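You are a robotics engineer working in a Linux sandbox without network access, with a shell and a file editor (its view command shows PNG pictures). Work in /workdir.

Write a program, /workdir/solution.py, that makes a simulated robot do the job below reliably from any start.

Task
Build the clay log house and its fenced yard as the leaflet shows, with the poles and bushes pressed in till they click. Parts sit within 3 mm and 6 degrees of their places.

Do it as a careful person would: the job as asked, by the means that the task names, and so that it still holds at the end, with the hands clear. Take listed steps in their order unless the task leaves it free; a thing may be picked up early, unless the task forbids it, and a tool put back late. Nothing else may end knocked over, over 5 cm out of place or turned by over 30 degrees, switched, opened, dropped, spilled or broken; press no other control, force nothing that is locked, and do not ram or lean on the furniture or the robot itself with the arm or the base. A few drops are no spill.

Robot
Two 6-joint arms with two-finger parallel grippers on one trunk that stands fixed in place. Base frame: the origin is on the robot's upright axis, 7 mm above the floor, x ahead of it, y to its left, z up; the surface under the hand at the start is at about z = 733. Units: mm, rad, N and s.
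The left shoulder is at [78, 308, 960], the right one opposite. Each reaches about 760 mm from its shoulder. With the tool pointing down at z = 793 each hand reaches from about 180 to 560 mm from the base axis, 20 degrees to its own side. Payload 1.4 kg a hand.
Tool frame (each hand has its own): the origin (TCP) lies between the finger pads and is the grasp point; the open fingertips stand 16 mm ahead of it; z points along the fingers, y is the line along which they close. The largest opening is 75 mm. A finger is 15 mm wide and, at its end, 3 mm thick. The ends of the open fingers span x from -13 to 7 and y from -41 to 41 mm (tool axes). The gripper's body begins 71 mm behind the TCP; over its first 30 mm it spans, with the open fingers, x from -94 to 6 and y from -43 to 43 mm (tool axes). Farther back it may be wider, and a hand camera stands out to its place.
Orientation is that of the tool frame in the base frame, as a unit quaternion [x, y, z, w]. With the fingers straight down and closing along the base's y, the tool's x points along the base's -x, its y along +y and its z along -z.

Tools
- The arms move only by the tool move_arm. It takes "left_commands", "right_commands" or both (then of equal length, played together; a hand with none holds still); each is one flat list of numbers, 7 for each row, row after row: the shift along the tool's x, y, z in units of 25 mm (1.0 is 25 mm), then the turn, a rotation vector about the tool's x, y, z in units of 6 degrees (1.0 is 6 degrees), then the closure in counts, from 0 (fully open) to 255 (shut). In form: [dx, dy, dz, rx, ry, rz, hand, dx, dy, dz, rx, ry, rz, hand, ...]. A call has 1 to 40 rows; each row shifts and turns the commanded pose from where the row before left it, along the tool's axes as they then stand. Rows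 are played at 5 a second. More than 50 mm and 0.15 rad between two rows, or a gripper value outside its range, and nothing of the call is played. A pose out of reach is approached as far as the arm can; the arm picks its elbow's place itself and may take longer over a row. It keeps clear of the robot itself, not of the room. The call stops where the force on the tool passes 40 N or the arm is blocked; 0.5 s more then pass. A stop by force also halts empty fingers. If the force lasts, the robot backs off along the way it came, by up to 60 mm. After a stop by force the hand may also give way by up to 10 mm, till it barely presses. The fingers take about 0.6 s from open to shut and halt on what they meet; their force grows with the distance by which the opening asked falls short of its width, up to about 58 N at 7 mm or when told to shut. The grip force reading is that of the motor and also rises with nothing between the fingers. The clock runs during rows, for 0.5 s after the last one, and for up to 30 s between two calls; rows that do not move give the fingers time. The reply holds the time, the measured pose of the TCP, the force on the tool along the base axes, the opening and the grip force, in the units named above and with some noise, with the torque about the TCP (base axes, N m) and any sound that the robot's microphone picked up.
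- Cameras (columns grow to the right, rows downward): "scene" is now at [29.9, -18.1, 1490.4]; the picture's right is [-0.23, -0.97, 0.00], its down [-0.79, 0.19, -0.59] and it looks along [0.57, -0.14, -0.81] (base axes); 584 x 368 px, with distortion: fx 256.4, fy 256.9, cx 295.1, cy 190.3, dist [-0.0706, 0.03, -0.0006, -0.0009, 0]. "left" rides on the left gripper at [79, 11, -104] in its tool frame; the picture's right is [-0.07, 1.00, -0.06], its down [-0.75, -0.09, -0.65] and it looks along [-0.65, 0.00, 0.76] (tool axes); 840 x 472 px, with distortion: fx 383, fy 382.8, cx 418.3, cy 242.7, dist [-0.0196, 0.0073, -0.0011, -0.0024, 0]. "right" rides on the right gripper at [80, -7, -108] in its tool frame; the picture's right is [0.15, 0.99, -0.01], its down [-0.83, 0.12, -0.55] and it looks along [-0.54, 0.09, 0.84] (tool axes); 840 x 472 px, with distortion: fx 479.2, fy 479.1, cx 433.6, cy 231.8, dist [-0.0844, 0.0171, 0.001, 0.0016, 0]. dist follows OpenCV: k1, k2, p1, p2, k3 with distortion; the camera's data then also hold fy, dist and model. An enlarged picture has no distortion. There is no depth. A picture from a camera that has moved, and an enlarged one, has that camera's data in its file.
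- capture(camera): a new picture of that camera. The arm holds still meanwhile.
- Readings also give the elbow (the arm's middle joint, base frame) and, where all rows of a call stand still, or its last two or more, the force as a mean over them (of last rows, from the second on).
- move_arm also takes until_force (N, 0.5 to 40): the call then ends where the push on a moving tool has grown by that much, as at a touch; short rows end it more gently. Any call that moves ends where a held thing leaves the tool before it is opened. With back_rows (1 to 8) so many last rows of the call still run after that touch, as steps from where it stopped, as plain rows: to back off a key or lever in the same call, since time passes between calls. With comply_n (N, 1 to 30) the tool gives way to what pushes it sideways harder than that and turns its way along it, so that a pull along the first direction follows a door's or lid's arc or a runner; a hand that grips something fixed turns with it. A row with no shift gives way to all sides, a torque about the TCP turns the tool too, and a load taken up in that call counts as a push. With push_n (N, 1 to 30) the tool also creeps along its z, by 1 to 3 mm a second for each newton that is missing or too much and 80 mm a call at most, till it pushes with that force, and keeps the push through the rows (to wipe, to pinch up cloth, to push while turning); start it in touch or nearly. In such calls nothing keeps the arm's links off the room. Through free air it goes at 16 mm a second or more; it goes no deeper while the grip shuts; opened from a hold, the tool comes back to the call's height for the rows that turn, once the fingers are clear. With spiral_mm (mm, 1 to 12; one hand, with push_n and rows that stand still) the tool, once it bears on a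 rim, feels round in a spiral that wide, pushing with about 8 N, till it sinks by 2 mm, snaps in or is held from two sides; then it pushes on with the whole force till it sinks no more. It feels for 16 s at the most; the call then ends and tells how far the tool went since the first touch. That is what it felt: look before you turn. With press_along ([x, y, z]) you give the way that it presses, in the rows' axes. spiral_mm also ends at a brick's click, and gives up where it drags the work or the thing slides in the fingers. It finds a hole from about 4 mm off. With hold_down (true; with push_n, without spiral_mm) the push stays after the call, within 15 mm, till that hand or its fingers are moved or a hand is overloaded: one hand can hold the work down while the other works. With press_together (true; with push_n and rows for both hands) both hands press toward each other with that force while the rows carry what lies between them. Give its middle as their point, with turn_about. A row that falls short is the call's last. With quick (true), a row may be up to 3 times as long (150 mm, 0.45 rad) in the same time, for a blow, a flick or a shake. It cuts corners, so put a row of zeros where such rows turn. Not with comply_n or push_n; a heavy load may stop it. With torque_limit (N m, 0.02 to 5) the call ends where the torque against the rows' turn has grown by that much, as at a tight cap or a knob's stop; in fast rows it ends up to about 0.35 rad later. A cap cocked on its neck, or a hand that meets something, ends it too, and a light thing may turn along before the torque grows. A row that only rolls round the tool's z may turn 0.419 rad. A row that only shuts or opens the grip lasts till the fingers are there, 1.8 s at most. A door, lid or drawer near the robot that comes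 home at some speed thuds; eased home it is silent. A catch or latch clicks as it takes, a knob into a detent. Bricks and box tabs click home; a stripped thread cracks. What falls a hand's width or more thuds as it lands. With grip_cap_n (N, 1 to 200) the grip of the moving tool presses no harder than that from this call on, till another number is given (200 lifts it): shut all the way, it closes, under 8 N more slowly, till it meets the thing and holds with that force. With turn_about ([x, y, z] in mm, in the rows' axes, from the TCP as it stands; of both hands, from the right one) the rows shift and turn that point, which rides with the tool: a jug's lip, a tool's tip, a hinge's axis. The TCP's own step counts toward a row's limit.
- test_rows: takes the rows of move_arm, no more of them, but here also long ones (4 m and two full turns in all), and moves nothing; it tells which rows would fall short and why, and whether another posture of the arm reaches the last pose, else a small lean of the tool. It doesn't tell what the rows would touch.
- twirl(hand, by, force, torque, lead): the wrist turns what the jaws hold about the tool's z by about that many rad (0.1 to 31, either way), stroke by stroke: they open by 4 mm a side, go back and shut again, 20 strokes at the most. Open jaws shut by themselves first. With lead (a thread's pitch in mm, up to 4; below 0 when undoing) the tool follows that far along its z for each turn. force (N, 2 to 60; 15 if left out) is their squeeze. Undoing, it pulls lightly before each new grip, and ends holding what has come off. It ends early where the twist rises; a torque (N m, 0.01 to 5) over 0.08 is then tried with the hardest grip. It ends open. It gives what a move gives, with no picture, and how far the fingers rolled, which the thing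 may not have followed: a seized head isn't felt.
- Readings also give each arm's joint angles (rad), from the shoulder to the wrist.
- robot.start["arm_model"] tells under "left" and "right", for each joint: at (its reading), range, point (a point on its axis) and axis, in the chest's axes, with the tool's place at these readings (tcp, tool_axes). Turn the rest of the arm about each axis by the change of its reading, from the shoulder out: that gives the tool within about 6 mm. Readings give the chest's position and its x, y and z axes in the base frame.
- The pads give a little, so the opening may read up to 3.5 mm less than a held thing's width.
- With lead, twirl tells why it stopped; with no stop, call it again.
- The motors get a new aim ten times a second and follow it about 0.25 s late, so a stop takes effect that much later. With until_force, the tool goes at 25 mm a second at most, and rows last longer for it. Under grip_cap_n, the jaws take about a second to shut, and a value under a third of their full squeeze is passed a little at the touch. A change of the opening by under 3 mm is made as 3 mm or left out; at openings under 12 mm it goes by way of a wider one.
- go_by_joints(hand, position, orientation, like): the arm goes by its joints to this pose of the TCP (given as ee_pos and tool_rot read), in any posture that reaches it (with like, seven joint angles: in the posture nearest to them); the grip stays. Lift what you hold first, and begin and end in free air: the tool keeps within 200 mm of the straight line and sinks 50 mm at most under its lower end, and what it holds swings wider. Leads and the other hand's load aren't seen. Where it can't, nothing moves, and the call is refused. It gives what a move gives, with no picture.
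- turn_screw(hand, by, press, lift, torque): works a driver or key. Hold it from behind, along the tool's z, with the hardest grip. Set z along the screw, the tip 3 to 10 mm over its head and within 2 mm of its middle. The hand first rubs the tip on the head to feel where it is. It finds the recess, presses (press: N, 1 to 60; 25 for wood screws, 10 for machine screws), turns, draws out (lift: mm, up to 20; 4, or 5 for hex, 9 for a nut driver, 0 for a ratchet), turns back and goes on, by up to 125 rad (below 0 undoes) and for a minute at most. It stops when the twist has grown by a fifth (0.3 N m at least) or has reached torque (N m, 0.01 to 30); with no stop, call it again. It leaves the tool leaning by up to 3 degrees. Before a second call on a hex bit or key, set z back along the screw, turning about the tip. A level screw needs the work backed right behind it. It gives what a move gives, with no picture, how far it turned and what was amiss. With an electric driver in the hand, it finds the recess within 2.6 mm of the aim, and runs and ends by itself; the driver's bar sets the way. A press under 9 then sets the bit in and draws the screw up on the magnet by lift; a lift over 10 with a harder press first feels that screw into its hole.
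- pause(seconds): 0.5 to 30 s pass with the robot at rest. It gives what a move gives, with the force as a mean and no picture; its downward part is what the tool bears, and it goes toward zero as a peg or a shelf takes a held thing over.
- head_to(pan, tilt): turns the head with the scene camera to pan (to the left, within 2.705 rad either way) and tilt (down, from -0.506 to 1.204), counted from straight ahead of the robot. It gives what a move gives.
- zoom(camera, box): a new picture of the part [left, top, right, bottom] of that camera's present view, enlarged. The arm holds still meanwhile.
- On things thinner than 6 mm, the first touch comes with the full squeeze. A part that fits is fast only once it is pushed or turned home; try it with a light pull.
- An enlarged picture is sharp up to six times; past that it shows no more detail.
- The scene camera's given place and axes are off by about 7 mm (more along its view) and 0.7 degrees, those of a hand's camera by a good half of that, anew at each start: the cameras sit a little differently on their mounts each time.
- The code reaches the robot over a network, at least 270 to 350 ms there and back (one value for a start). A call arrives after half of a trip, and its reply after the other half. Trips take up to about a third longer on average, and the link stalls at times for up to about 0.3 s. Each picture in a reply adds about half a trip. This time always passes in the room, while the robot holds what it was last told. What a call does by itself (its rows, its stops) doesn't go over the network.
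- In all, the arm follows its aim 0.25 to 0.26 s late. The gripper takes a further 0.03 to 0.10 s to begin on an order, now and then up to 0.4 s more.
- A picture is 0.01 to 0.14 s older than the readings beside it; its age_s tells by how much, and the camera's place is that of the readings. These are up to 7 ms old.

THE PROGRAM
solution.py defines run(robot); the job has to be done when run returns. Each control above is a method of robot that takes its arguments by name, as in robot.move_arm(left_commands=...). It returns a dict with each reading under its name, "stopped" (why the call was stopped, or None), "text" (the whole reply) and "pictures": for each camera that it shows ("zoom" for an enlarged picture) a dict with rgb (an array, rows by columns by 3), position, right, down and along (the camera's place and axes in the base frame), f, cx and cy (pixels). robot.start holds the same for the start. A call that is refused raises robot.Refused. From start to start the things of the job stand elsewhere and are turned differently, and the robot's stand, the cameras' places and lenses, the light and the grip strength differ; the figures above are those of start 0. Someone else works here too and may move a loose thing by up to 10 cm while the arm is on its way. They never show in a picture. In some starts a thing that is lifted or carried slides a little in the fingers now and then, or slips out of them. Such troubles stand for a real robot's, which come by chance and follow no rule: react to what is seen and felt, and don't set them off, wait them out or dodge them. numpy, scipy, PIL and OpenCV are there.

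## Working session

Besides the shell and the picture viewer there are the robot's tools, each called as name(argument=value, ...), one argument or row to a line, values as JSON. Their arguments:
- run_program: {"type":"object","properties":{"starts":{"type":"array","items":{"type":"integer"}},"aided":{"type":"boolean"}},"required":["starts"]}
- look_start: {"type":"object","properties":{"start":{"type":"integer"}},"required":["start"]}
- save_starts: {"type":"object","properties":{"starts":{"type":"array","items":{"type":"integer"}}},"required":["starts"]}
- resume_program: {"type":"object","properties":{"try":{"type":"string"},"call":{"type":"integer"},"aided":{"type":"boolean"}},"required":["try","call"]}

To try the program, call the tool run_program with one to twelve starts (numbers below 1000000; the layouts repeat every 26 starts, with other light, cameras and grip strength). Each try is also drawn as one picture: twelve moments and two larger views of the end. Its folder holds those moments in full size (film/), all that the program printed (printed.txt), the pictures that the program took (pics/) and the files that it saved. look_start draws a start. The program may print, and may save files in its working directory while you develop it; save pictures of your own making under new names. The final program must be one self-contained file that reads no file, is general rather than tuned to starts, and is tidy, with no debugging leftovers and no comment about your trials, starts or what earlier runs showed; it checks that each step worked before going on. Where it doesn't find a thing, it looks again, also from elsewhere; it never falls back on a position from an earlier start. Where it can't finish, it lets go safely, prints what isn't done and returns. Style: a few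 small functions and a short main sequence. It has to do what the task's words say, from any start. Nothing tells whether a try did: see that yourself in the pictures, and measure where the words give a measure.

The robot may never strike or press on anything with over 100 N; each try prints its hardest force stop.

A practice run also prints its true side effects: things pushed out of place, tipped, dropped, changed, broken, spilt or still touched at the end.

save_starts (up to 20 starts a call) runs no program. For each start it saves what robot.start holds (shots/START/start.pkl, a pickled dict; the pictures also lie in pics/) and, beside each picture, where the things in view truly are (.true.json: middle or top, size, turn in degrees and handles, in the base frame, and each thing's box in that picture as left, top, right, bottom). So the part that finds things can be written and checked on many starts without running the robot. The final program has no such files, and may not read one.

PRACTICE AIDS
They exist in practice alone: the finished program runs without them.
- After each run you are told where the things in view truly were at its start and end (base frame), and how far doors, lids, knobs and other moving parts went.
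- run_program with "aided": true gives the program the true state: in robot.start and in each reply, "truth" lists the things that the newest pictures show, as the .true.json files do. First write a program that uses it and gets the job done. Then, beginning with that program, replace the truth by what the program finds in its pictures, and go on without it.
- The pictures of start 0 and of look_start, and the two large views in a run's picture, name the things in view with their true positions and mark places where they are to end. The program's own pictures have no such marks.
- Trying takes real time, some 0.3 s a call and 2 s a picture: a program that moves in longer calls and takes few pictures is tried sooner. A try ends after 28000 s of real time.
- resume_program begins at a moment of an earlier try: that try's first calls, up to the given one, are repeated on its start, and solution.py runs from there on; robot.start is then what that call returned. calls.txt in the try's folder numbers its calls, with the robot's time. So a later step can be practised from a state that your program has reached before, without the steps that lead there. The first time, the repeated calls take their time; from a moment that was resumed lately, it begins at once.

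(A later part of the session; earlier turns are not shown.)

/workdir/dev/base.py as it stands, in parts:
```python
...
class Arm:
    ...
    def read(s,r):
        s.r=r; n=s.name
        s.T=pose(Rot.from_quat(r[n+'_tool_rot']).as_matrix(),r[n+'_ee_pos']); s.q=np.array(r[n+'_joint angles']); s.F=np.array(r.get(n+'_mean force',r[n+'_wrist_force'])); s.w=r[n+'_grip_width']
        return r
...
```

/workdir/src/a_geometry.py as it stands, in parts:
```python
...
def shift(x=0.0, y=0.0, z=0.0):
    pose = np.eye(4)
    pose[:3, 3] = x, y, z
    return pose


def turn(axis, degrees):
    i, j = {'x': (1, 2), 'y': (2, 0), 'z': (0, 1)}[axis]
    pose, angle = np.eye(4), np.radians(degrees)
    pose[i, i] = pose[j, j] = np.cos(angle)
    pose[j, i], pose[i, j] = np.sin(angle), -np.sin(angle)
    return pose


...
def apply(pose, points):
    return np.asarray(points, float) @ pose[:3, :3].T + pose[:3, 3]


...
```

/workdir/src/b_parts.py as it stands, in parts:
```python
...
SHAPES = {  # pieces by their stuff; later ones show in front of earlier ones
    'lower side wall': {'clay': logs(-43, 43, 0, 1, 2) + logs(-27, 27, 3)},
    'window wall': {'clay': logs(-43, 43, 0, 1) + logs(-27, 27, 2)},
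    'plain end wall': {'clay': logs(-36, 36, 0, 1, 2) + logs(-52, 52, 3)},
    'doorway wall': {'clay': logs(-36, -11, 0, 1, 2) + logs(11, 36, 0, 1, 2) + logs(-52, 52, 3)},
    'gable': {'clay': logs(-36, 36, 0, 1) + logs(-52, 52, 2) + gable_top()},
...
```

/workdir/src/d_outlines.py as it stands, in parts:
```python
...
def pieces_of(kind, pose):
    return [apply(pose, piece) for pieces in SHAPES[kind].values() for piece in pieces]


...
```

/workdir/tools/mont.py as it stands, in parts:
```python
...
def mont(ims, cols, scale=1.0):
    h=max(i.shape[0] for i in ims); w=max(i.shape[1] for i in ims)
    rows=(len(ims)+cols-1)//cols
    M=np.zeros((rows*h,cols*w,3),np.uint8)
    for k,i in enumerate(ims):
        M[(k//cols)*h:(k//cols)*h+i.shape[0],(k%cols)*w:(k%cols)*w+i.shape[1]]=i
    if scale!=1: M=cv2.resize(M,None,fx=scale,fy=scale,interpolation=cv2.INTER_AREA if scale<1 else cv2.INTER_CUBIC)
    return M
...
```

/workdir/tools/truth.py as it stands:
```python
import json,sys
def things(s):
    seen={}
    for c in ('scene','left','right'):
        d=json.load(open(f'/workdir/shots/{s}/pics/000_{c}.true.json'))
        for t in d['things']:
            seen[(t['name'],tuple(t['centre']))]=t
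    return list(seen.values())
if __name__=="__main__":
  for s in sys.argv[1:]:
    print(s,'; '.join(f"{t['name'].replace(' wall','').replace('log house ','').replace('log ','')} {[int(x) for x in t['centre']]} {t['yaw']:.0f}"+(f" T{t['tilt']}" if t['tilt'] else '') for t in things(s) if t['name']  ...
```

run_program(
  starts=[1,5,6,7,9,12,14,15,16,17,18,19],
  aided=true,
)

```text
start 1: the program ran to its end; ended at 12 s after 18 calls; force stops 0; side effects: none; picture: runs/022_start1/film.png
truly, at the start (base frame, mm): log house lawn middle [525.0, 14.0, 784.0], turned -92.0 degrees; lower side wall middle [490.0, 249.0, 768.0], turned -84.0 degrees; lower side wall middle [477.0, 384.0, 768.0], turned -84.0 degrees; doorway wall middle [420.0, 370.0, 768.0], turned 95.0 degrees; plain end wall middle [433.0, 243.0, 768.0], turned 96.0 degrees; window wall middle [375.0, 237.0, 763.0], turned -84.0 degrees; window wall middle [361.0, 372.0, 763.0], turned 96.0 degrees; log gable middle [535.0, 390.0, 782.0], turned 96.0 degrees; log gable middle [548.0, 254.0, 782.0], turned 96.0 degrees; plank door middle [540.0, -409.0, 767.0], turned 95.0 degrees; ridge beam middle [460.0, -409.0, 763.0], turned -118.0 degrees; roof half middle [575.0, -225.0, 790.0], turned 86.0 degrees; roof half middle [635.0, -370.0, 783.0], turned 157.0 degrees; long fence middle [523.0, -217.0, 770.0], turned 95.0 degrees; long fence middle [532.0, -321.0, 770.0], turned 95.0 degrees; short fence middle [467.0, -204.0, 770.0], turned 95.0 degrees
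truly, at the end (base frame, mm): log house lawn middle [525.0, 14.0, 784.0], turned -92.0 degrees; lower side wall middle [490.0, 249.0, 768.0], turned -84.0 degrees; lower side wall middle [477.0, 384.0, 768.0], turned -84.0 degrees; doorway wall middle [420.0, 370.0, 768.0], turned 95.0 degrees; plain end wall middle [433.0, 243.0, 768.0], turned 96.0 degrees; window wall middle [375.0, 237.0, 763.0], turned -84.0 degrees; window wall middle [361.0, 372.0, 763.0], turned 96.0 degrees; log gable middle [535.0, 390.0, 782.0], turned 96.0 degrees; log gable middle [548.0, 254.0, 782.0], turned 96.0 degrees; plank door middle [540.0, -409.0, 767.0], turned 95.0 degrees; ridge beam middle [460.0, -409.0, 763.0], turned -118.0 degrees; roof half middle [575.0, -225.0, 790.0], turned 86.0 degrees; roof half middle [635.0, -370.0, 783.0], turned 157.0 degrees; long fence middle [523.0, -217.0, 770.0], turned 95.0 degrees; long fence middle [532.0, -321.0, 770.0], turned 95.0 degrees; short fence middle [467.0, -204.0, 770.0], turned 95.0 degrees
real s 13 cpu 1

start 5: the program ran to its end; ended at 14 s after 18 calls; force stops 0; side effects: none; picture: runs/022_start5/film.png
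truly, at the start (base frame, mm): log house lawn middle [516.0, -64.0, 784.0], turned 178.0 degrees; lower side wall middle [387.0, 367.0, 763.0], turned 89.0 degrees; lower side wall middle [554.0, 180.0, 768.0], turned -87.0 degrees; doorway wall middle [496.0, 177.0, 768.0], turned -87.0 degrees; plain end wall middle [488.0, 313.0, 768.0], turned -87.0 degrees; window wall middle [546.0, 316.0, 764.0], turned 93.0 degrees; window wall middle [438.0, 173.0, 764.0], turned -87.0 degrees; log gable middle [604.0, 320.0, 782.0], turned 93.0 degrees; log gable middle [612.0, 184.0, 782.0], turned 93.0 degrees; plank door middle [538.0, -440.0, 767.0], turned 90.0 degrees; ridge beam middle [484.0, -410.0, 762.0], turned 90.0 degrees; roof half middle [610.0, -257.0, 790.0], turned 85.0 degrees; roof half middle [585.0, -405.0, 790.0], turned 87.0 degrees; long fence middle [537.0, -247.0, 771.0], turned 90.0 degrees; long fence middle [537.0, -352.0, 771.0], turned 90.0 degrees; short fence middle [482.0, -230.0, 771.0], turned 90.0 degrees
truly, at the end (base frame, mm): log house lawn middle [516.0, -64.0, 784.0], turned 178.0 degrees; lower side wall middle [387.0, 367.0, 763.0], turned 89.0 degrees; lower side wall middle [554.0, 180.0, 768.0], turned -87.0 degrees; doorway wall middle [496.0, 177.0, 768.0], turned -87.0 degrees; plain end wall middle [488.0, 313.0, 768.0], turned -87.0 degrees; window wall middle [546.0, 316.0, 764.0], turned 93.0 degrees; window wall middle [438.0, 173.0, 764.0], turned -87.0 degrees; log gable middle [604.0, 320.0, 782.0], turned 93.0 degrees; log gable middle [612.0, 184.0, 782.0], turned 93.0 degrees; plank door middle [538.0, -440.0, 767.0], turned 90.0 degrees; ridge beam middle [484.0, -410.0, 762.0], turned 90.0 degrees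; roof half middle [610.0, -257.0, 790.0], turned 85.0 degrees; roof half middle [585.0, -405.0, 790.0], turned 87.0 degrees; long fence middle [537.0, -247.0, 771.0], turned 90.0 degrees; long fence middle [537.0, -352.0, 771.0], turned 90.0 degrees; short fence middle [482.0, -230.0, 771.0], turned 90.0 degrees
real s 17 cpu 1

start 6: the program ran to its end; ended at 12 s after 18 calls; force stops 0; side effects: none; picture: runs/022_start6/film.png
truly, at the start (base frame, mm): log house lawn middle [536.0, 69.0, 775.0], turned 80.0 degrees; lower side wall middle [428.0, 439.0, 759.0], turned 94.0 degrees; lower side wall middle [439.0, 303.0, 759.0], turned 94.0 degrees; doorway wall middle [485.0, 455.0, 759.0], turned 96.0 degrees; plain end wall middle [497.0, 308.0, 759.0], turned 94.0 degrees; window wall middle [544.0, 448.0, 754.0], turned 94.0 degrees; window wall middle [554.0, 312.0, 754.0], turned 94.0 degrees; log gable middle [602.0, 452.0, 772.0], turned 94.0 degrees; log gable middle [612.0, 317.0, 772.0], turned 94.0 degrees; plank door middle [572.0, -351.0, 758.0], turned 91.0 degrees; ridge beam middle [325.0, -303.0, 741.0], turned -54.0 degrees; roof half middle [613.0, -139.0, 773.0], turned -87.0 degrees; roof half middle [656.0, -322.0, 780.0], turned -124.0 degrees; long fence middle [569.0, -158.0, 761.0], turned 91.0 degrees; long fence middle [571.0, -263.0, 761.0], turned 91.0 degrees; short fence middle [515.0, -142.0, 761.0], turned 91.0 degrees
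truly, at the end (base frame, mm): log house lawn middle [536.0, 69.0, 775.0], turned 80.0 degrees; lower side wall middle [428.0, 439.0, 759.0], turned 94.0 degrees; lower side wall middle [439.0, 303.0, 759.0], turned 94.0 degrees; doorway wall middle [485.0, 455.0, 759.0], turned 96.0 degrees; plain end wall middle [497.0, 308.0, 759.0], turned 94.0 degrees; window wall middle [544.0, 448.0, 754.0], turned 94.0 degrees; window wall middle [554.0, 312.0, 754.0], turned 94.0 degrees; log gable middle [602.0, 452.0, 772.0], turned 94.0 degrees; log gable middle [612.0, 317.0, 772.0], turned 94.0 degrees; plank door middle [572.0, -351.0, 758.0], turned 91.0 degrees; ridge beam middle [325.0, -303.0, 741.0], turned -54.0 degrees; roof half middle [613.0, -139.0, 773.0], turned -87.0 degrees; roof half middle [656.0, -322.0, 780.0], turned -124.0 degrees; long fence middle [569.0, -158.0, 761.0], turned 91.0 degrees; long fence middle [571.0, -263.0, 761.0], turned 91.0 degrees; short fence middle [515.0, -142.0, 761.0], turned 91.0 degrees
real s 13 cpu 1

start 7: the program ran to its end; ended at 12 s after 18 calls; force stops 0; side effects: none; picture: runs/022_start7/film.png
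truly, at the start (base frame, mm): log house lawn middle [510.0, -95.0, 789.0], turned -99.0 degrees; lower side wall middle [458.0, 260.0, 773.0], turned 96.0 degrees; lower side wall middle [472.0, 125.0, 773.0], turned 96.0 degrees; doorway wall middle [516.0, 267.0, 773.0], turned 96.0 degrees; plain end wall middle [530.0, 131.0, 773.0], turned 96.0 degrees; window wall middle [573.0, 273.0, 768.0], turned 96.0 degrees; window wall middle [588.0, 137.0, 768.0], turned 96.0 degrees; log gable middle [631.0, 279.0, 787.0], turned 96.0 degrees; log gable middle [645.0, 143.0, 787.0], turned 96.0 degrees; plank door middle [412.0, -506.0, 772.0], turned 80.0 degrees; ridge beam middle [290.0, -439.0, 768.0], turned -80.0 degrees; roof half middle [497.0, -363.0, 795.0], turned 93.0 degrees; roof half middle [508.0, -530.0, 788.0], turned 152.0 degrees; long fence middle [445.0, -316.0, 775.0], turned 80.0 degrees; long fence middle [427.0, -419.0, 775.0], turned 80.0 degrees; short fence middle [394.0, -290.0, 775.0], turned 80.0 degrees
truly, at the end (base frame, mm): log house lawn middle [510.0, -95.0, 789.0], turned -99.0 degrees; lower side wall middle [458.0, 260.0, 773.0], turned 96.0 degrees; lower side wall middle [472.0, 125.0, 773.0], turned 96.0 degrees; doorway wall middle [516.0, 267.0, 773.0], turned 96.0 degrees; plain end wall middle [530.0, 131.0, 773.0], turned 96.0 degrees; window wall middle [573.0, 273.0, 768.0], turned 96.0 degrees; window wall middle [588.0, 137.0, 768.0], turned 96.0 degrees; log gable middle [631.0, 279.0, 787.0], turned 96.0 degrees; log gable middle [645.0, 143.0, 787.0], turned 96.0 degrees; plank door middle [412.0, -506.0, 772.0], turned 80.0 degrees; ridge beam middle [290.0, -439.0, 768.0], turned -80.0 degrees; roof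 half middle [497.0, -363.0, 795.0], turned 93.0 degrees; roof half middle [508.0, -530.0, 788.0], turned 152.0 degrees; long fence middle [445.0, -316.0, 775.0], turned 80.0 degrees; long fence middle [427.0, -419.0, 775.0], turned 80.0 degrees; short fence middle [394.0, -290.0, 775.0], turned 80.0 degrees
real s 16 cpu 1

start 9: the program ran to its end; ended at 12 s after 18 calls; force stops 0; side effects: none; picture: runs/022_start9/film.png
truly, at the start (base frame, mm): log house lawn middle [496.0, -29.0, 778.0], turned -110.0 degrees; lower side wall middle [516.0, 382.0, 762.0], turned 72.0 degrees; lower side wall middle [551.0, 116.0, 757.0], turned -27.0 degrees; doorway wall middle [567.0, 351.0, 762.0], turned -107.0 degrees; plain end wall middle [530.0, 235.0, 762.0], turned 72.0 degrees; window wall middle [626.0, 347.0, 757.0], turned 72.0 degrees; window wall middle [585.0, 217.0, 757.0], turned 72.0 degrees; log gable middle [682.0, 329.0, 776.0], turned 72.0 degrees; log gable middle [640.0, 199.0, 776.0], turned 72.0 degrees; plank door middle [401.0, -400.0, 761.0], turned 65.0 degrees; ridge beam middle [215.0, -134.0, 744.0], turned 124.0 degrees; roof half middle [536.0, -259.0, 783.0], turned 81.0 degrees; roof half middle [466.0, -387.0, 783.0], turned 63.0 degrees; long fence middle [481.0, -224.0, 764.0], turned 65.0 degrees; long fence middle [438.0, -320.0, 764.0], turned 65.0 degrees; short fence middle [439.0, -187.0, 764.0], turned 65.0 degrees
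truly, at the end (base frame, mm): log house lawn middle [496.0, -29.0, 778.0], turned -110.0 degrees; lower side wall middle [516.0, 382.0, 762.0], turned 72.0 degrees; lower side wall middle [551.0, 116.0, 757.0], turned -27.0 degrees; doorway wall middle [567.0, 351.0, 762.0], turned -107.0 degrees; plain end wall middle [530.0, 235.0, 762.0], turned 72.0 degrees; window wall middle [626.0, 347.0, 757.0], turned 72.0 degrees; window wall middle [585.0, 217.0, 757.0], turned 72.0 degrees; log gable middle [682.0, 329.0, 776.0], turned 72.0 degrees; log gable middle [640.0, 199.0, 776.0], turned 72.0 degrees; plank door middle [401.0, -400.0, 761.0], turned 65.0 degrees; ridge beam middle [215.0, -134.0, 744.0], turned 124.0 degrees; roof half middle [536.0, -259.0, 783.0], turned 81.0 degrees; roof half middle [466.0, -387.0, 783.0], turned 63.0 degrees; long fence middle [481.0, -224.0, 764.0], turned 65.0 degrees; long fence middle [438.0, -320.0, 764.0], turned 65.0 degrees; short fence middle [439.0, -187.0, 764.0], turned 65.0 degrees
real s 16 cpu 1

start 12: the program ran to its end; ended at 13 s after 18 calls; force stops 0; side effects: none; picture: runs/022_start12/film.png
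truly, at the start (base frame, mm): log house lawn middle [561.0, 60.0, 778.0], turned 169.0 degrees; lower side wall middle [460.0, 432.0, 762.0], turned 80.0 degrees; lower side wall middle [437.0, 298.0, 762.0], turned 80.0 degrees; doorway wall middle [517.0, 423.0, 762.0], turned 80.0 degrees; plain end wall middle [494.0, 289.0, 762.0], turned 80.0 degrees; window wall middle [574.0, 413.0, 757.0], turned 80.0 degrees; window wall middle [551.0, 279.0, 757.0], turned 80.0 degrees; log gable middle [631.0, 403.0, 775.0], turned 80.0 degrees; log gable middle [608.0, 269.0, 775.0], turned 80.0 degrees; plank door middle [579.0, -364.0, 761.0], turned 96.0 degrees; ridge beam middle [522.0, -339.0, 756.0], turned 96.0 degrees; roof half middle [635.0, -180.0, 783.0], turned 97.0 degrees; roof half middle [630.0, -337.0, 781.0], turned 96.0 degrees; long fence middle [560.0, -172.0, 764.0], turned 96.0 degrees; long fence middle [570.0, -276.0, 764.0], turned 96.0 degrees; short fence middle [504.0, -160.0, 764.0], turned 96.0 degrees
truly, at the end (base frame, mm): log house lawn middle [561.0, 60.0, 778.0], turned 169.0 degrees; lower side wall middle [460.0, 432.0, 762.0], turned 80.0 degrees; lower side wall middle [437.0, 298.0, 762.0], turned 80.0 degrees; doorway wall middle [517.0, 423.0, 762.0], turned 80.0 degrees; plain end wall middle [494.0, 289.0, 762.0], turned 80.0 degrees; window wall middle [574.0, 413.0, 757.0], turned 80.0 degrees; window wall middle [551.0, 279.0, 757.0], turned 80.0 degrees; log gable middle [631.0, 403.0, 775.0], turned 80.0 degrees; log gable middle [608.0, 269.0, 775.0], turned 80.0 degrees; plank door middle [579.0, -364.0, 761.0], turned 96.0 degrees; ridge beam middle [522.0, -339.0, 756.0], turned 96.0 degrees; roof half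 middle [635.0, -180.0, 783.0], turned 97.0 degrees; roof half middle [630.0, -337.0, 781.0], turned 96.0 degrees; long fence middle [560.0, -172.0, 764.0], turned 96.0 degrees; long fence middle [570.0, -276.0, 764.0], turned 96.0 degrees; short fence middle [504.0, -160.0, 764.0], turned 96.0 degrees
real s 13 cpu 1

start 14: the program ran to its end; ended at 13 s after 18 calls; force stops 0; side effects: none; picture: runs/022_start14/film.png
truly, at the start (base frame, mm): log house lawn middle [566.0, -15.0, 771.0], turned -108.0 degrees; lower side wall middle [499.0, -255.0, 755.0], turned 86.0 degrees; lower side wall middle [490.0, -391.0, 755.0], turned 86.0 degrees; doorway wall middle [557.0, -259.0, 755.0], turned 86.0 degrees; plain end wall middle [548.0, -395.0, 755.0], turned 86.0 degrees; window wall middle [615.0, -263.0, 750.0], turned 86.0 degrees; window wall middle [606.0, -399.0, 750.0], turned 86.0 degrees; log gable middle [673.0, -267.0, 768.0], turned 86.0 degrees; log gable middle [663.0, -403.0, 768.0], turned 86.0 degrees; plank door middle [512.0, 175.0, 754.0], turned 91.0 degrees; ridge beam middle [420.0, -270.0, 737.0], turned -42.0 degrees; roof half middle [575.0, 362.0, 776.0], turned -77.0 degrees; roof half middle [567.0, 220.0, 776.0], turned -90.0 degrees; long fence middle [508.0, 368.0, 757.0], turned 91.0 degrees; long fence middle [510.0, 263.0, 757.0], turned 91.0 degrees; short fence middle [454.0, 384.0, 757.0], turned 91.0 degrees
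truly, at the end (base frame, mm): log house lawn middle [566.0, -15.0, 771.0], turned -108.0 degrees; lower side wall middle [499.0, -255.0, 755.0], turned 86.0 degrees; lower side wall middle [490.0, -391.0, 755.0], turned 86.0 degrees; doorway wall middle [557.0, -259.0, 755.0], turned 86.0 degrees; plain end wall middle [548.0, -395.0, 755.0], turned 86.0 degrees; window wall middle [615.0, -263.0, 750.0], turned 86.0 degrees; window wall middle [606.0, -399.0, 750.0], turned 86.0 degrees; log gable middle [673.0, -267.0, 768.0], turned 86.0 degrees; log gable middle [663.0, -403.0, 768.0], turned 86.0 degrees; plank door middle [512.0, 175.0, 754.0], turned 91.0 degrees; ridge beam middle [420.0, -270.0, 737.0], turned -42.0 degrees; roof half middle [575.0, 362.0, 776.0], turned -77.0 degrees; roof half middle [567.0, 220.0, 776.0], turned -90.0 degrees; long fence middle [508.0, 368.0, 757.0], turned 91.0 degrees; long fence middle [510.0, 263.0, 757.0], turned 91.0 degrees; short fence middle [454.0, 384.0, 757.0], turned 91.0 degrees
real s 15 cpu 1

start 15: the program ran to its end; ended at 13 s after 18 calls; force stops 0; side effects: none; picture: runs/022_start15/film.png
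truly, at the start (base frame, mm): log house lawn middle [522.0, 75.0, 770.0], turned -72.0 degrees; lower side wall middle [463.0, 464.0, 754.0], turned -77.0 degrees; lower side wall middle [380.0, 305.0, 754.0], turned 103.0 degrees; doorway wall middle [406.0, 451.0, 754.0], turned 103.0 degrees; plain end wall middle [437.0, 318.0, 754.0], turned 103.0 degrees; window wall middle [350.0, 438.0, 750.0], turned -77.0 degrees; window wall middle [493.0, 331.0, 750.0], turned 103.0 degrees; log gable middle [519.0, 477.0, 768.0], turned 103.0 degrees; log gable middle [550.0, 344.0, 768.0], turned 103.0 degrees; plank door middle [607.0, -331.0, 753.0], turned 96.0 degrees; ridge beam middle [550.0, -307.0, 748.0], turned 96.0 degrees; roof half middle [654.0, -148.0, 776.0], turned -85.0 degrees; roof half middle [669.0, -285.0, 776.0], turned 96.0 degrees; long fence middle [585.0, -139.0, 756.0], turned 96.0 degrees; long fence middle [597.0, -244.0, 756.0], turned 96.0 degrees; short fence middle [530.0, -128.0, 756.0], turned 96.0 degrees
truly, at the end (base frame, mm): log house lawn middle [522.0, 75.0, 770.0], turned -72.0 degrees; lower side wall middle [463.0, 464.0, 754.0], turned -77.0 degrees; lower side wall middle [380.0, 305.0, 754.0], turned 103.0 degrees; doorway wall middle [406.0, 451.0, 754.0], turned 103.0 degrees; plain end wall middle [437.0, 318.0, 754.0], turned 103.0 degrees; window wall middle [350.0, 438.0, 750.0], turned -77.0 degrees; window wall middle [493.0, 331.0, 750.0], turned 103.0 degrees; log gable middle [519.0, 477.0, 768.0], turned 103.0 degrees; log gable middle [550.0, 344.0, 768.0], turned 103.0 degrees; plank door middle [607.0, -331.0, 753.0], turned 96.0 degrees; ridge beam middle [550.0, -307.0, 748.0], turned 96.0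 degrees; roof half middle [654.0, -148.0, 776.0], turned -85.0 degrees; roof half middle [669.0, -285.0, 776.0], turned 96.0 degrees; long fence middle [585.0, -139.0, 756.0], turned 96.0 degrees; long fence middle [597.0, -244.0, 756.0], turned 96.0 degrees; short fence middle [530.0, -128.0, 756.0], turned 96.0 degrees
real s 15 cpu 1

start 16: the program ran to its end; ended at 14 s after 18 calls; force stops 0; side effects: none; picture: runs/022_start16/film.png
truly, at the start (base frame, mm): log house lawn middle [518.0, 55.0, 781.0], turned -86.0 degrees; lower side wall middle [520.0, -197.0, 765.0], turned -85.0 degrees; lower side wall middle [635.0, -186.0, 765.0], turned -84.0 degrees; doorway wall middle [591.0, -327.0, 765.0], turned -84.0 degrees; plain end wall middle [577.0, -191.0, 765.0], turned -84.0 degrees; window wall middle [533.0, -332.0, 760.0], turned -84.0 degrees; window wall middle [649.0, -321.0, 760.0], turned -84.0 degrees; log gable middle [475.0, -338.0, 779.0], turned -84.0 degrees; log gable middle [462.0, -203.0, 779.0], turned 97.0 degrees; plank door middle [504.0, 458.0, 764.0], turned -92.0 degrees; ridge beam middle [566.0, 428.0, 760.0], turned -93.0 degrees; roof half middle [431.0, 283.0, 786.0], turned -94.0 degrees; roof half middle [435.0, 421.0, 786.0], turned -92.0 degrees; long fence middle [497.0, 265.0, 767.0], turned -92.0 degrees; long fence middle [500.0, 370.0, 767.0], turned -92.0 degrees; short fence middle [550.0, 246.0, 767.0], turned -92.0 degrees
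truly, at the end (base frame, mm): log house lawn middle [518.0, 55.0, 781.0], turned -86.0 degrees; lower side wall middle [520.0, -197.0, 765.0], turned -85.0 degrees; lower side wall middle [635.0, -186.0, 765.0], turned -84.0 degrees; doorway wall middle [591.0, -327.0, 765.0], turned -84.0 degrees; plain end wall middle [577.0, -191.0, 765.0], turned -84.0 degrees; window wall middle [533.0, -332.0, 760.0], turned -84.0 degrees; window wall middle [649.0, -321.0, 760.0], turned -84.0 degrees; log gable middle [475.0, -338.0, 779.0], turned -84.0 degrees; log gable middle [462.0, -203.0, 779.0], turned 97.0 degrees; plank door middle [504.0, 458.0, 764.0], turned -92.0 degrees; ridge beam middle [566.0, 428.0, 760.0], turned -93.0 degrees; roof half middle [431.0, 283.0, 786.0], turned -94.0 degrees; roof half middle [435.0, 421.0, 786.0], turned -92.0 degrees; long fence middle [497.0, 265.0, 767.0], turned -92.0 degrees; long fence middle [500.0, 370.0, 767.0], turned -92.0 degrees; short fence middle [550.0, 246.0, 767.0], turned -92.0 degrees
real s 15 cpu 1

start 17: the program ran to its end; ended at 13 s after 18 calls; force stops 0; side effects: none; picture: runs/022_start17/film.png
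truly, at the start (base frame, mm): log house lawn middle [519.0, 15.0, 769.0], turned -84.0 degrees; lower side wall middle [440.0, -249.0, 753.0], turned 97.0 degrees; lower side wall middle [456.0, -384.0, 753.0], turned 97.0 degrees; doorway wall middle [513.0, -378.0, 753.0], turned -83.0 degrees; plain end wall middle [498.0, -243.0, 753.0], turned -83.0 degrees; window wall middle [555.0, -236.0, 748.0], turned 97.0 degrees; window wall middle [571.0, -371.0, 748.0], turned 97.0 degrees; log gable middle [613.0, -229.0, 767.0], turned 97.0 degrees; log gable middle [629.0, -364.0, 767.0], turned 97.0 degrees; plank door middle [539.0, 192.0, 752.0], turned 78.0 degrees; ridge beam middle [435.0, 280.0, 748.0], turned -85.0 degrees; roof half middle [629.0, 366.0, 775.0], turned 69.0 degrees; roof half middle [603.0, 217.0, 775.0], turned 74.0 degrees; long fence middle [579.0, 381.0, 755.0], turned 78.0 degrees; long fence middle [557.0, 279.0, 755.0], turned 78.0 degrees; short fence middle [530.0, 409.0, 755.0], turned 78.0 degrees
truly, at the end (base frame, mm): log house lawn middle [519.0, 15.0, 769.0], turned -84.0 degrees; lower side wall middle [440.0, -249.0, 753.0], turned 97.0 degrees; lower side wall middle [456.0, -384.0, 753.0], turned 97.0 degrees; doorway wall middle [513.0, -378.0, 753.0], turned -83.0 degrees; plain end wall middle [498.0, -243.0, 753.0], turned -83.0 degrees; window wall middle [555.0, -236.0, 748.0], turned 97.0 degrees; window wall middle [571.0, -371.0, 748.0], turned 97.0 degrees; log gable middle [613.0, -229.0, 767.0], turned 97.0 degrees; log gable middle [629.0, -364.0, 767.0], turned 97.0 degrees; plank door middle [539.0, 192.0, 752.0], turned 78.0 degrees; ridge beam middle [435.0, 280.0, 748.0], turned -85.0 degrees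; roof half middle [629.0, 366.0, 775.0], turned 69.0 degrees; roof half middle [603.0, 217.0, 775.0], turned 74.0 degrees; long fence middle [579.0, 381.0, 755.0], turned 78.0 degrees; long fence middle [557.0, 279.0, 755.0], turned 78.0 degrees; short fence middle [530.0, 409.0, 755.0], turned 78.0 degrees
real s 15 cpu 1

start 18: the program ran to its end; ended at 13 s after 18 calls; force stops 0; side effects: none; picture: runs/022_start18/film.png
truly, at the start (base frame, mm): log house lawn middle [550.0, 33.0, 786.0], turned -99.0 degrees; lower side wall middle [578.0, 246.0, 770.0], turned 92.0 degrees; lower side wall middle [462.0, 242.0, 770.0], turned 92.0 degrees; doorway wall middle [521.0, 464.0, 765.0], turned -7.0 degrees; plain end wall middle [520.0, 244.0, 770.0], turned 92.0 degrees; window wall middle [573.0, 382.0, 766.0], turned 92.0 degrees; window wall middle [457.0, 378.0, 766.0], turned -88.0 degrees; log gable middle [631.0, 384.0, 784.0], turned 92.0 degrees; log gable middle [636.0, 249.0, 784.0], turned 92.0 degrees; plank door middle [531.0, -392.0, 769.0], turned -92.0 degrees; ridge beam middle [478.0, -359.0, 764.0], turned 87.0 degrees; roof half middle [600.0, -216.0, 792.0], turned 78.0 degrees; roof half middle [587.0, -365.0, 792.0], turned 97.0 degrees; long fence middle [542.0, -199.0, 772.0], turned 87.0 degrees; long fence middle [536.0, -304.0, 772.0], turned 87.0 degrees; short fence middle [489.0, -179.0, 772.0], turned -92.0 degrees
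truly, at the end (base frame, mm): log house lawn middle [550.0, 33.0, 786.0], turned -99.0 degrees; lower side wall middle [578.0, 246.0, 770.0], turned 92.0 degrees; lower side wall middle [462.0, 242.0, 770.0], turned 92.0 degrees; doorway wall middle [521.0, 464.0, 765.0], turned -7.0 degrees; plain end wall middle [520.0, 244.0, 770.0], turned 92.0 degrees; window wall middle [573.0, 382.0, 766.0], turned 92.0 degrees; window wall middle [457.0, 378.0, 766.0], turned -88.0 degrees; log gable middle [631.0, 384.0, 784.0], turned 92.0 degrees; log gable middle [636.0, 249.0, 784.0], turned 92.0 degrees; plank door middle [531.0, -392.0, 769.0], turned -92.0 degrees; ridge beam middle [478.0, -359.0, 764.0], turned 87.0 degrees; roof half middle [600.0, -216.0, 792.0], turned 78.0 degrees; roof half middle [587.0, -365.0, 792.0], turned 97.0 degrees; long fence middle [542.0, -199.0, 772.0], turned 87.0 degrees; long fence middle [536.0, -304.0, 772.0], turned 87.0 degrees; short fence middle [489.0, -179.0, 772.0], turned -92.0 degrees
real s 17 cpu 1

start 19: the program ran to its end; ended at 13 s after 18 calls; force stops 0; side effects: none; picture: runs/022_start19/film.png
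truly, at the start (base frame, mm): log house lawn middle [507.0, 18.0, 772.0], turned -81.0 degrees; lower side wall middle [351.0, 406.0, 756.0], turned 103.0 degrees; lower side wall middle [463.0, 433.0, 756.0], turned 103.0 degrees; doorway wall middle [439.0, 287.0, 756.0], turned 103.0 degrees; plain end wall middle [407.0, 419.0, 756.0], turned 103.0 degrees; window wall middle [382.0, 274.0, 751.0], turned 103.0 degrees; window wall middle [495.0, 300.0, 751.0], turned 103.0 degrees; log gable middle [520.0, 446.0, 770.0], turned 103.0 degrees; log gable middle [551.0, 314.0, 770.0], turned 103.0 degrees; plank door middle [631.0, -345.0, 755.0], turned 100.0 degrees; ridge beam middle [472.0, -336.0, 738.0], turned 103.0 degrees; roof half middle [658.0, -153.0, 777.0], turned 95.0 degrees; roof half middle [688.0, -304.0, 777.0], turned 88.0 degrees; long fence middle [598.0, -155.0, 758.0], turned 100.0 degrees; long fence middle [616.0, -258.0, 758.0], turned 100.0 degrees; short fence middle [542.0, -147.0, 758.0], turned 100.0 degrees
truly, at the end (base frame, mm): log house lawn middle [507.0, 18.0, 772.0], turned -81.0 degrees; lower side wall middle [351.0, 406.0, 756.0], turned 103.0 degrees; lower side wall middle [463.0, 433.0, 756.0], turned 103.0 degrees; doorway wall middle [439.0, 287.0, 756.0], turned 103.0 degrees; plain end wall middle [407.0, 419.0, 756.0], turned 103.0 degrees; window wall middle [382.0, 274.0, 751.0], turned 103.0 degrees; window wall middle [495.0, 300.0, 751.0], turned 103.0 degrees; log gable middle [520.0, 446.0, 770.0], turned 103.0 degrees; log gable middle [551.0, 314.0, 770.0], turned 103.0 degrees; plank door middle [631.0, -345.0, 755.0], turned 100.0 degrees; ridge beam middle [472.0, -336.0, 738.0], turned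 103.0 degrees; roof half middle [658.0, -153.0, 777.0], turned 95.0 degrees; roof half middle [688.0, -304.0, 777.0], turned 88.0 degrees; long fence middle [598.0, -155.0, 758.0], turned 100.0 degrees; long fence middle [616.0, -258.0, 758.0], turned 100.0 degrees; short fence middle [542.0, -147.0, 758.0], turned 100.0 degrees
real s 16 cpu 1
```

```bash
cd /workdir && cat > dev/v0.py <<'E'
exec(open('/workdir/dev/env.py').read())
D=pickle.load(open('dev/surv.pkl','rb'))
new=[1, 5, 6, 7, 9, 12, 14, 15, 16, 17, 18, 19]
for s in new: D[s]=pickle.load(open(f'runs/022_start{s}/log.pkl','rb'))['log']
pickle.dump(D,open('dev/surv.pkl','wb'))
ims=[bgr(D[s][0]['plan']['rgb']) for s in new]
cv2.imwrite('v/a.png',mont(ims,3,.43))
E
python3 dev/v0.py
```

```text
(no output)
```

View /workdir/v/a.png

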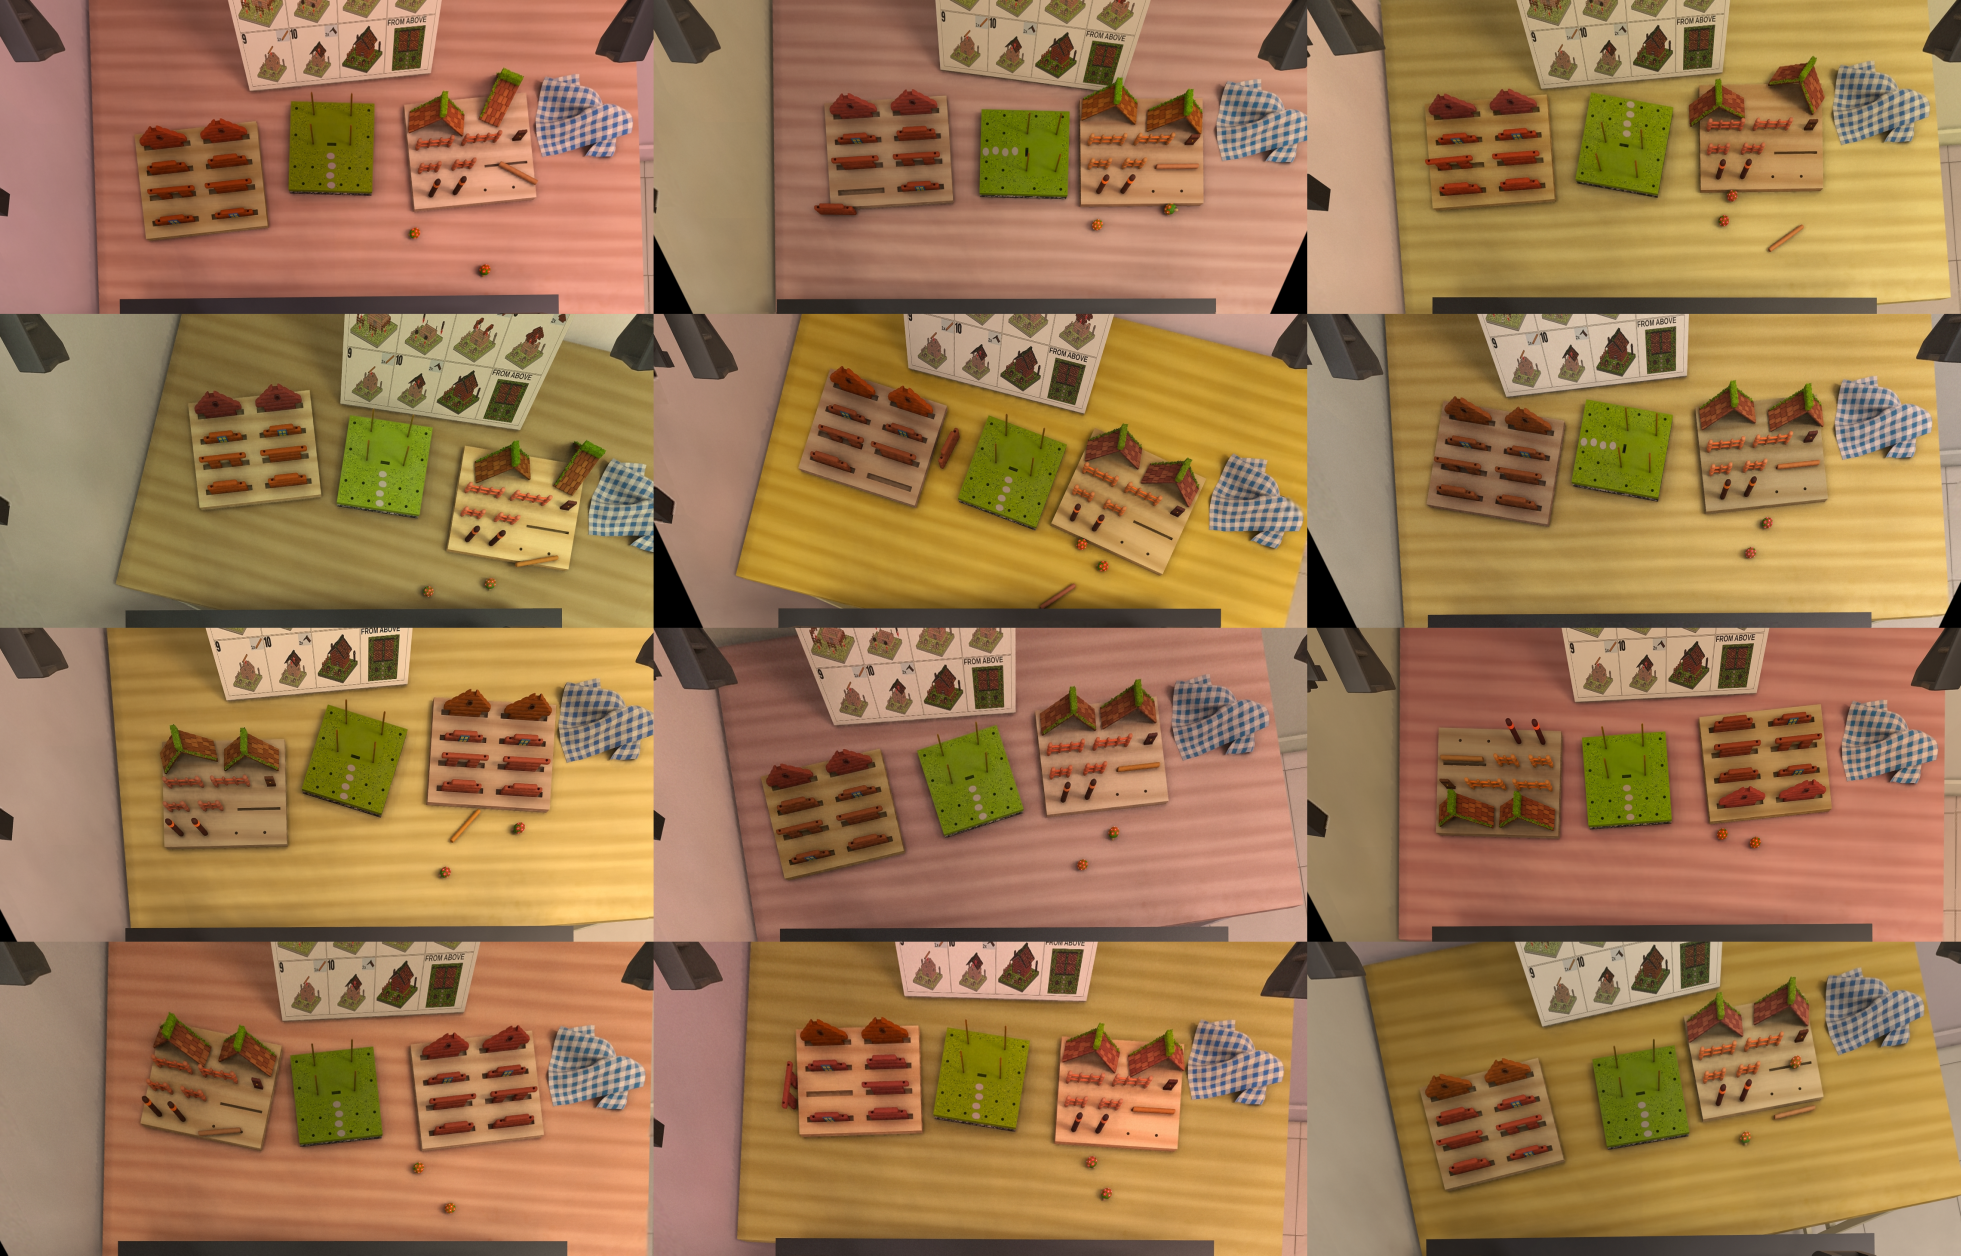

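```bash
cd /workdir && cat >> src/b_parts.py <<'E'


def pair(x, y, z=0, yaw=0):
    return [shift(side * x, y, z) @ turn('z', yaw) for side in (-1, 1)]


STEPS = [  # the leaflet's steps: each part with its place on the lawn
    [('lower side wall', place) for place in pair(42, 38, 0, 90)],
    [('door', shift(0, 5))],
    [('doorway wall', shift(0, 5)), ('plain end wall', shift(0, 71))],
    [('short fence', place) for place in pair(43, -86)] + [('long fence', place) for place in pair(82, -12, 0, 90)],
    [('bush', place) for place in pair(42, -48)] + [('pole', place) for place in pair(82, 84)],
    [('window wall', place) for place in pair(42, 38, 36, 90)],
    [('gable', shift(0, y, 36)) for y in (5, 71)],
    [('beam', shift(0, 38, 89) @ turn('z', 90))],
    [('roof half', shift(0, 38 + side * 25.3, 58) @ turn('z', side * 90)) for side in (-1, 1)],
]
KIT = [kind for step in STEPS for kind, _ in step]
E
cat > src/f_survey.py <<'E'

# ---------------------------------------------------------------- what lies on the table

class Thing:
    def __init__(self, kind, pose):
        self.kind, self.pose = kind, pose

    @property
    def pieces(self):
        return pieces_of(self.kind, self.pose)


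def all_pieces(things):
    return [piece for thing in things for piece in thing.pieces]


def tones(view, thing):
    """For each stuff that shows, its colour and the share of its area that has this colour."""
    covered, found = view.cover.copy(), {}
    for stuff, pieces in reversed(SHAPES[thing.kind].items()):
        mask = view.mask([apply(thing.pose, piece) for piece in pieces])
        colours = view.colours[cv2.erode(mask, np.ones((3, 3))) > covered]
        covered |= mask
        if len(colours) > 20:
            tone = np.median(colours, 0)
            found[stuff] = tone, (norm(colours - tone, axis=1) < 0.25).mean()
    return found
E
cat > dev/t8.py <<'E'
exec(open('/workdir/dev/env.py').read())
D=pickle.load(open('dev/surv.pkl','rb')); ims=[]
for s in (0,2,3,11):
    L=D[s][0]['lawn']
    for d in D[s][1:]:
        ims.append(bgr(d['rgb']))
cv2.imwrite('v/a.png',mont(ims[:8],2,1))
E
python3 dev/t8.py
```

```text
(no output)
```

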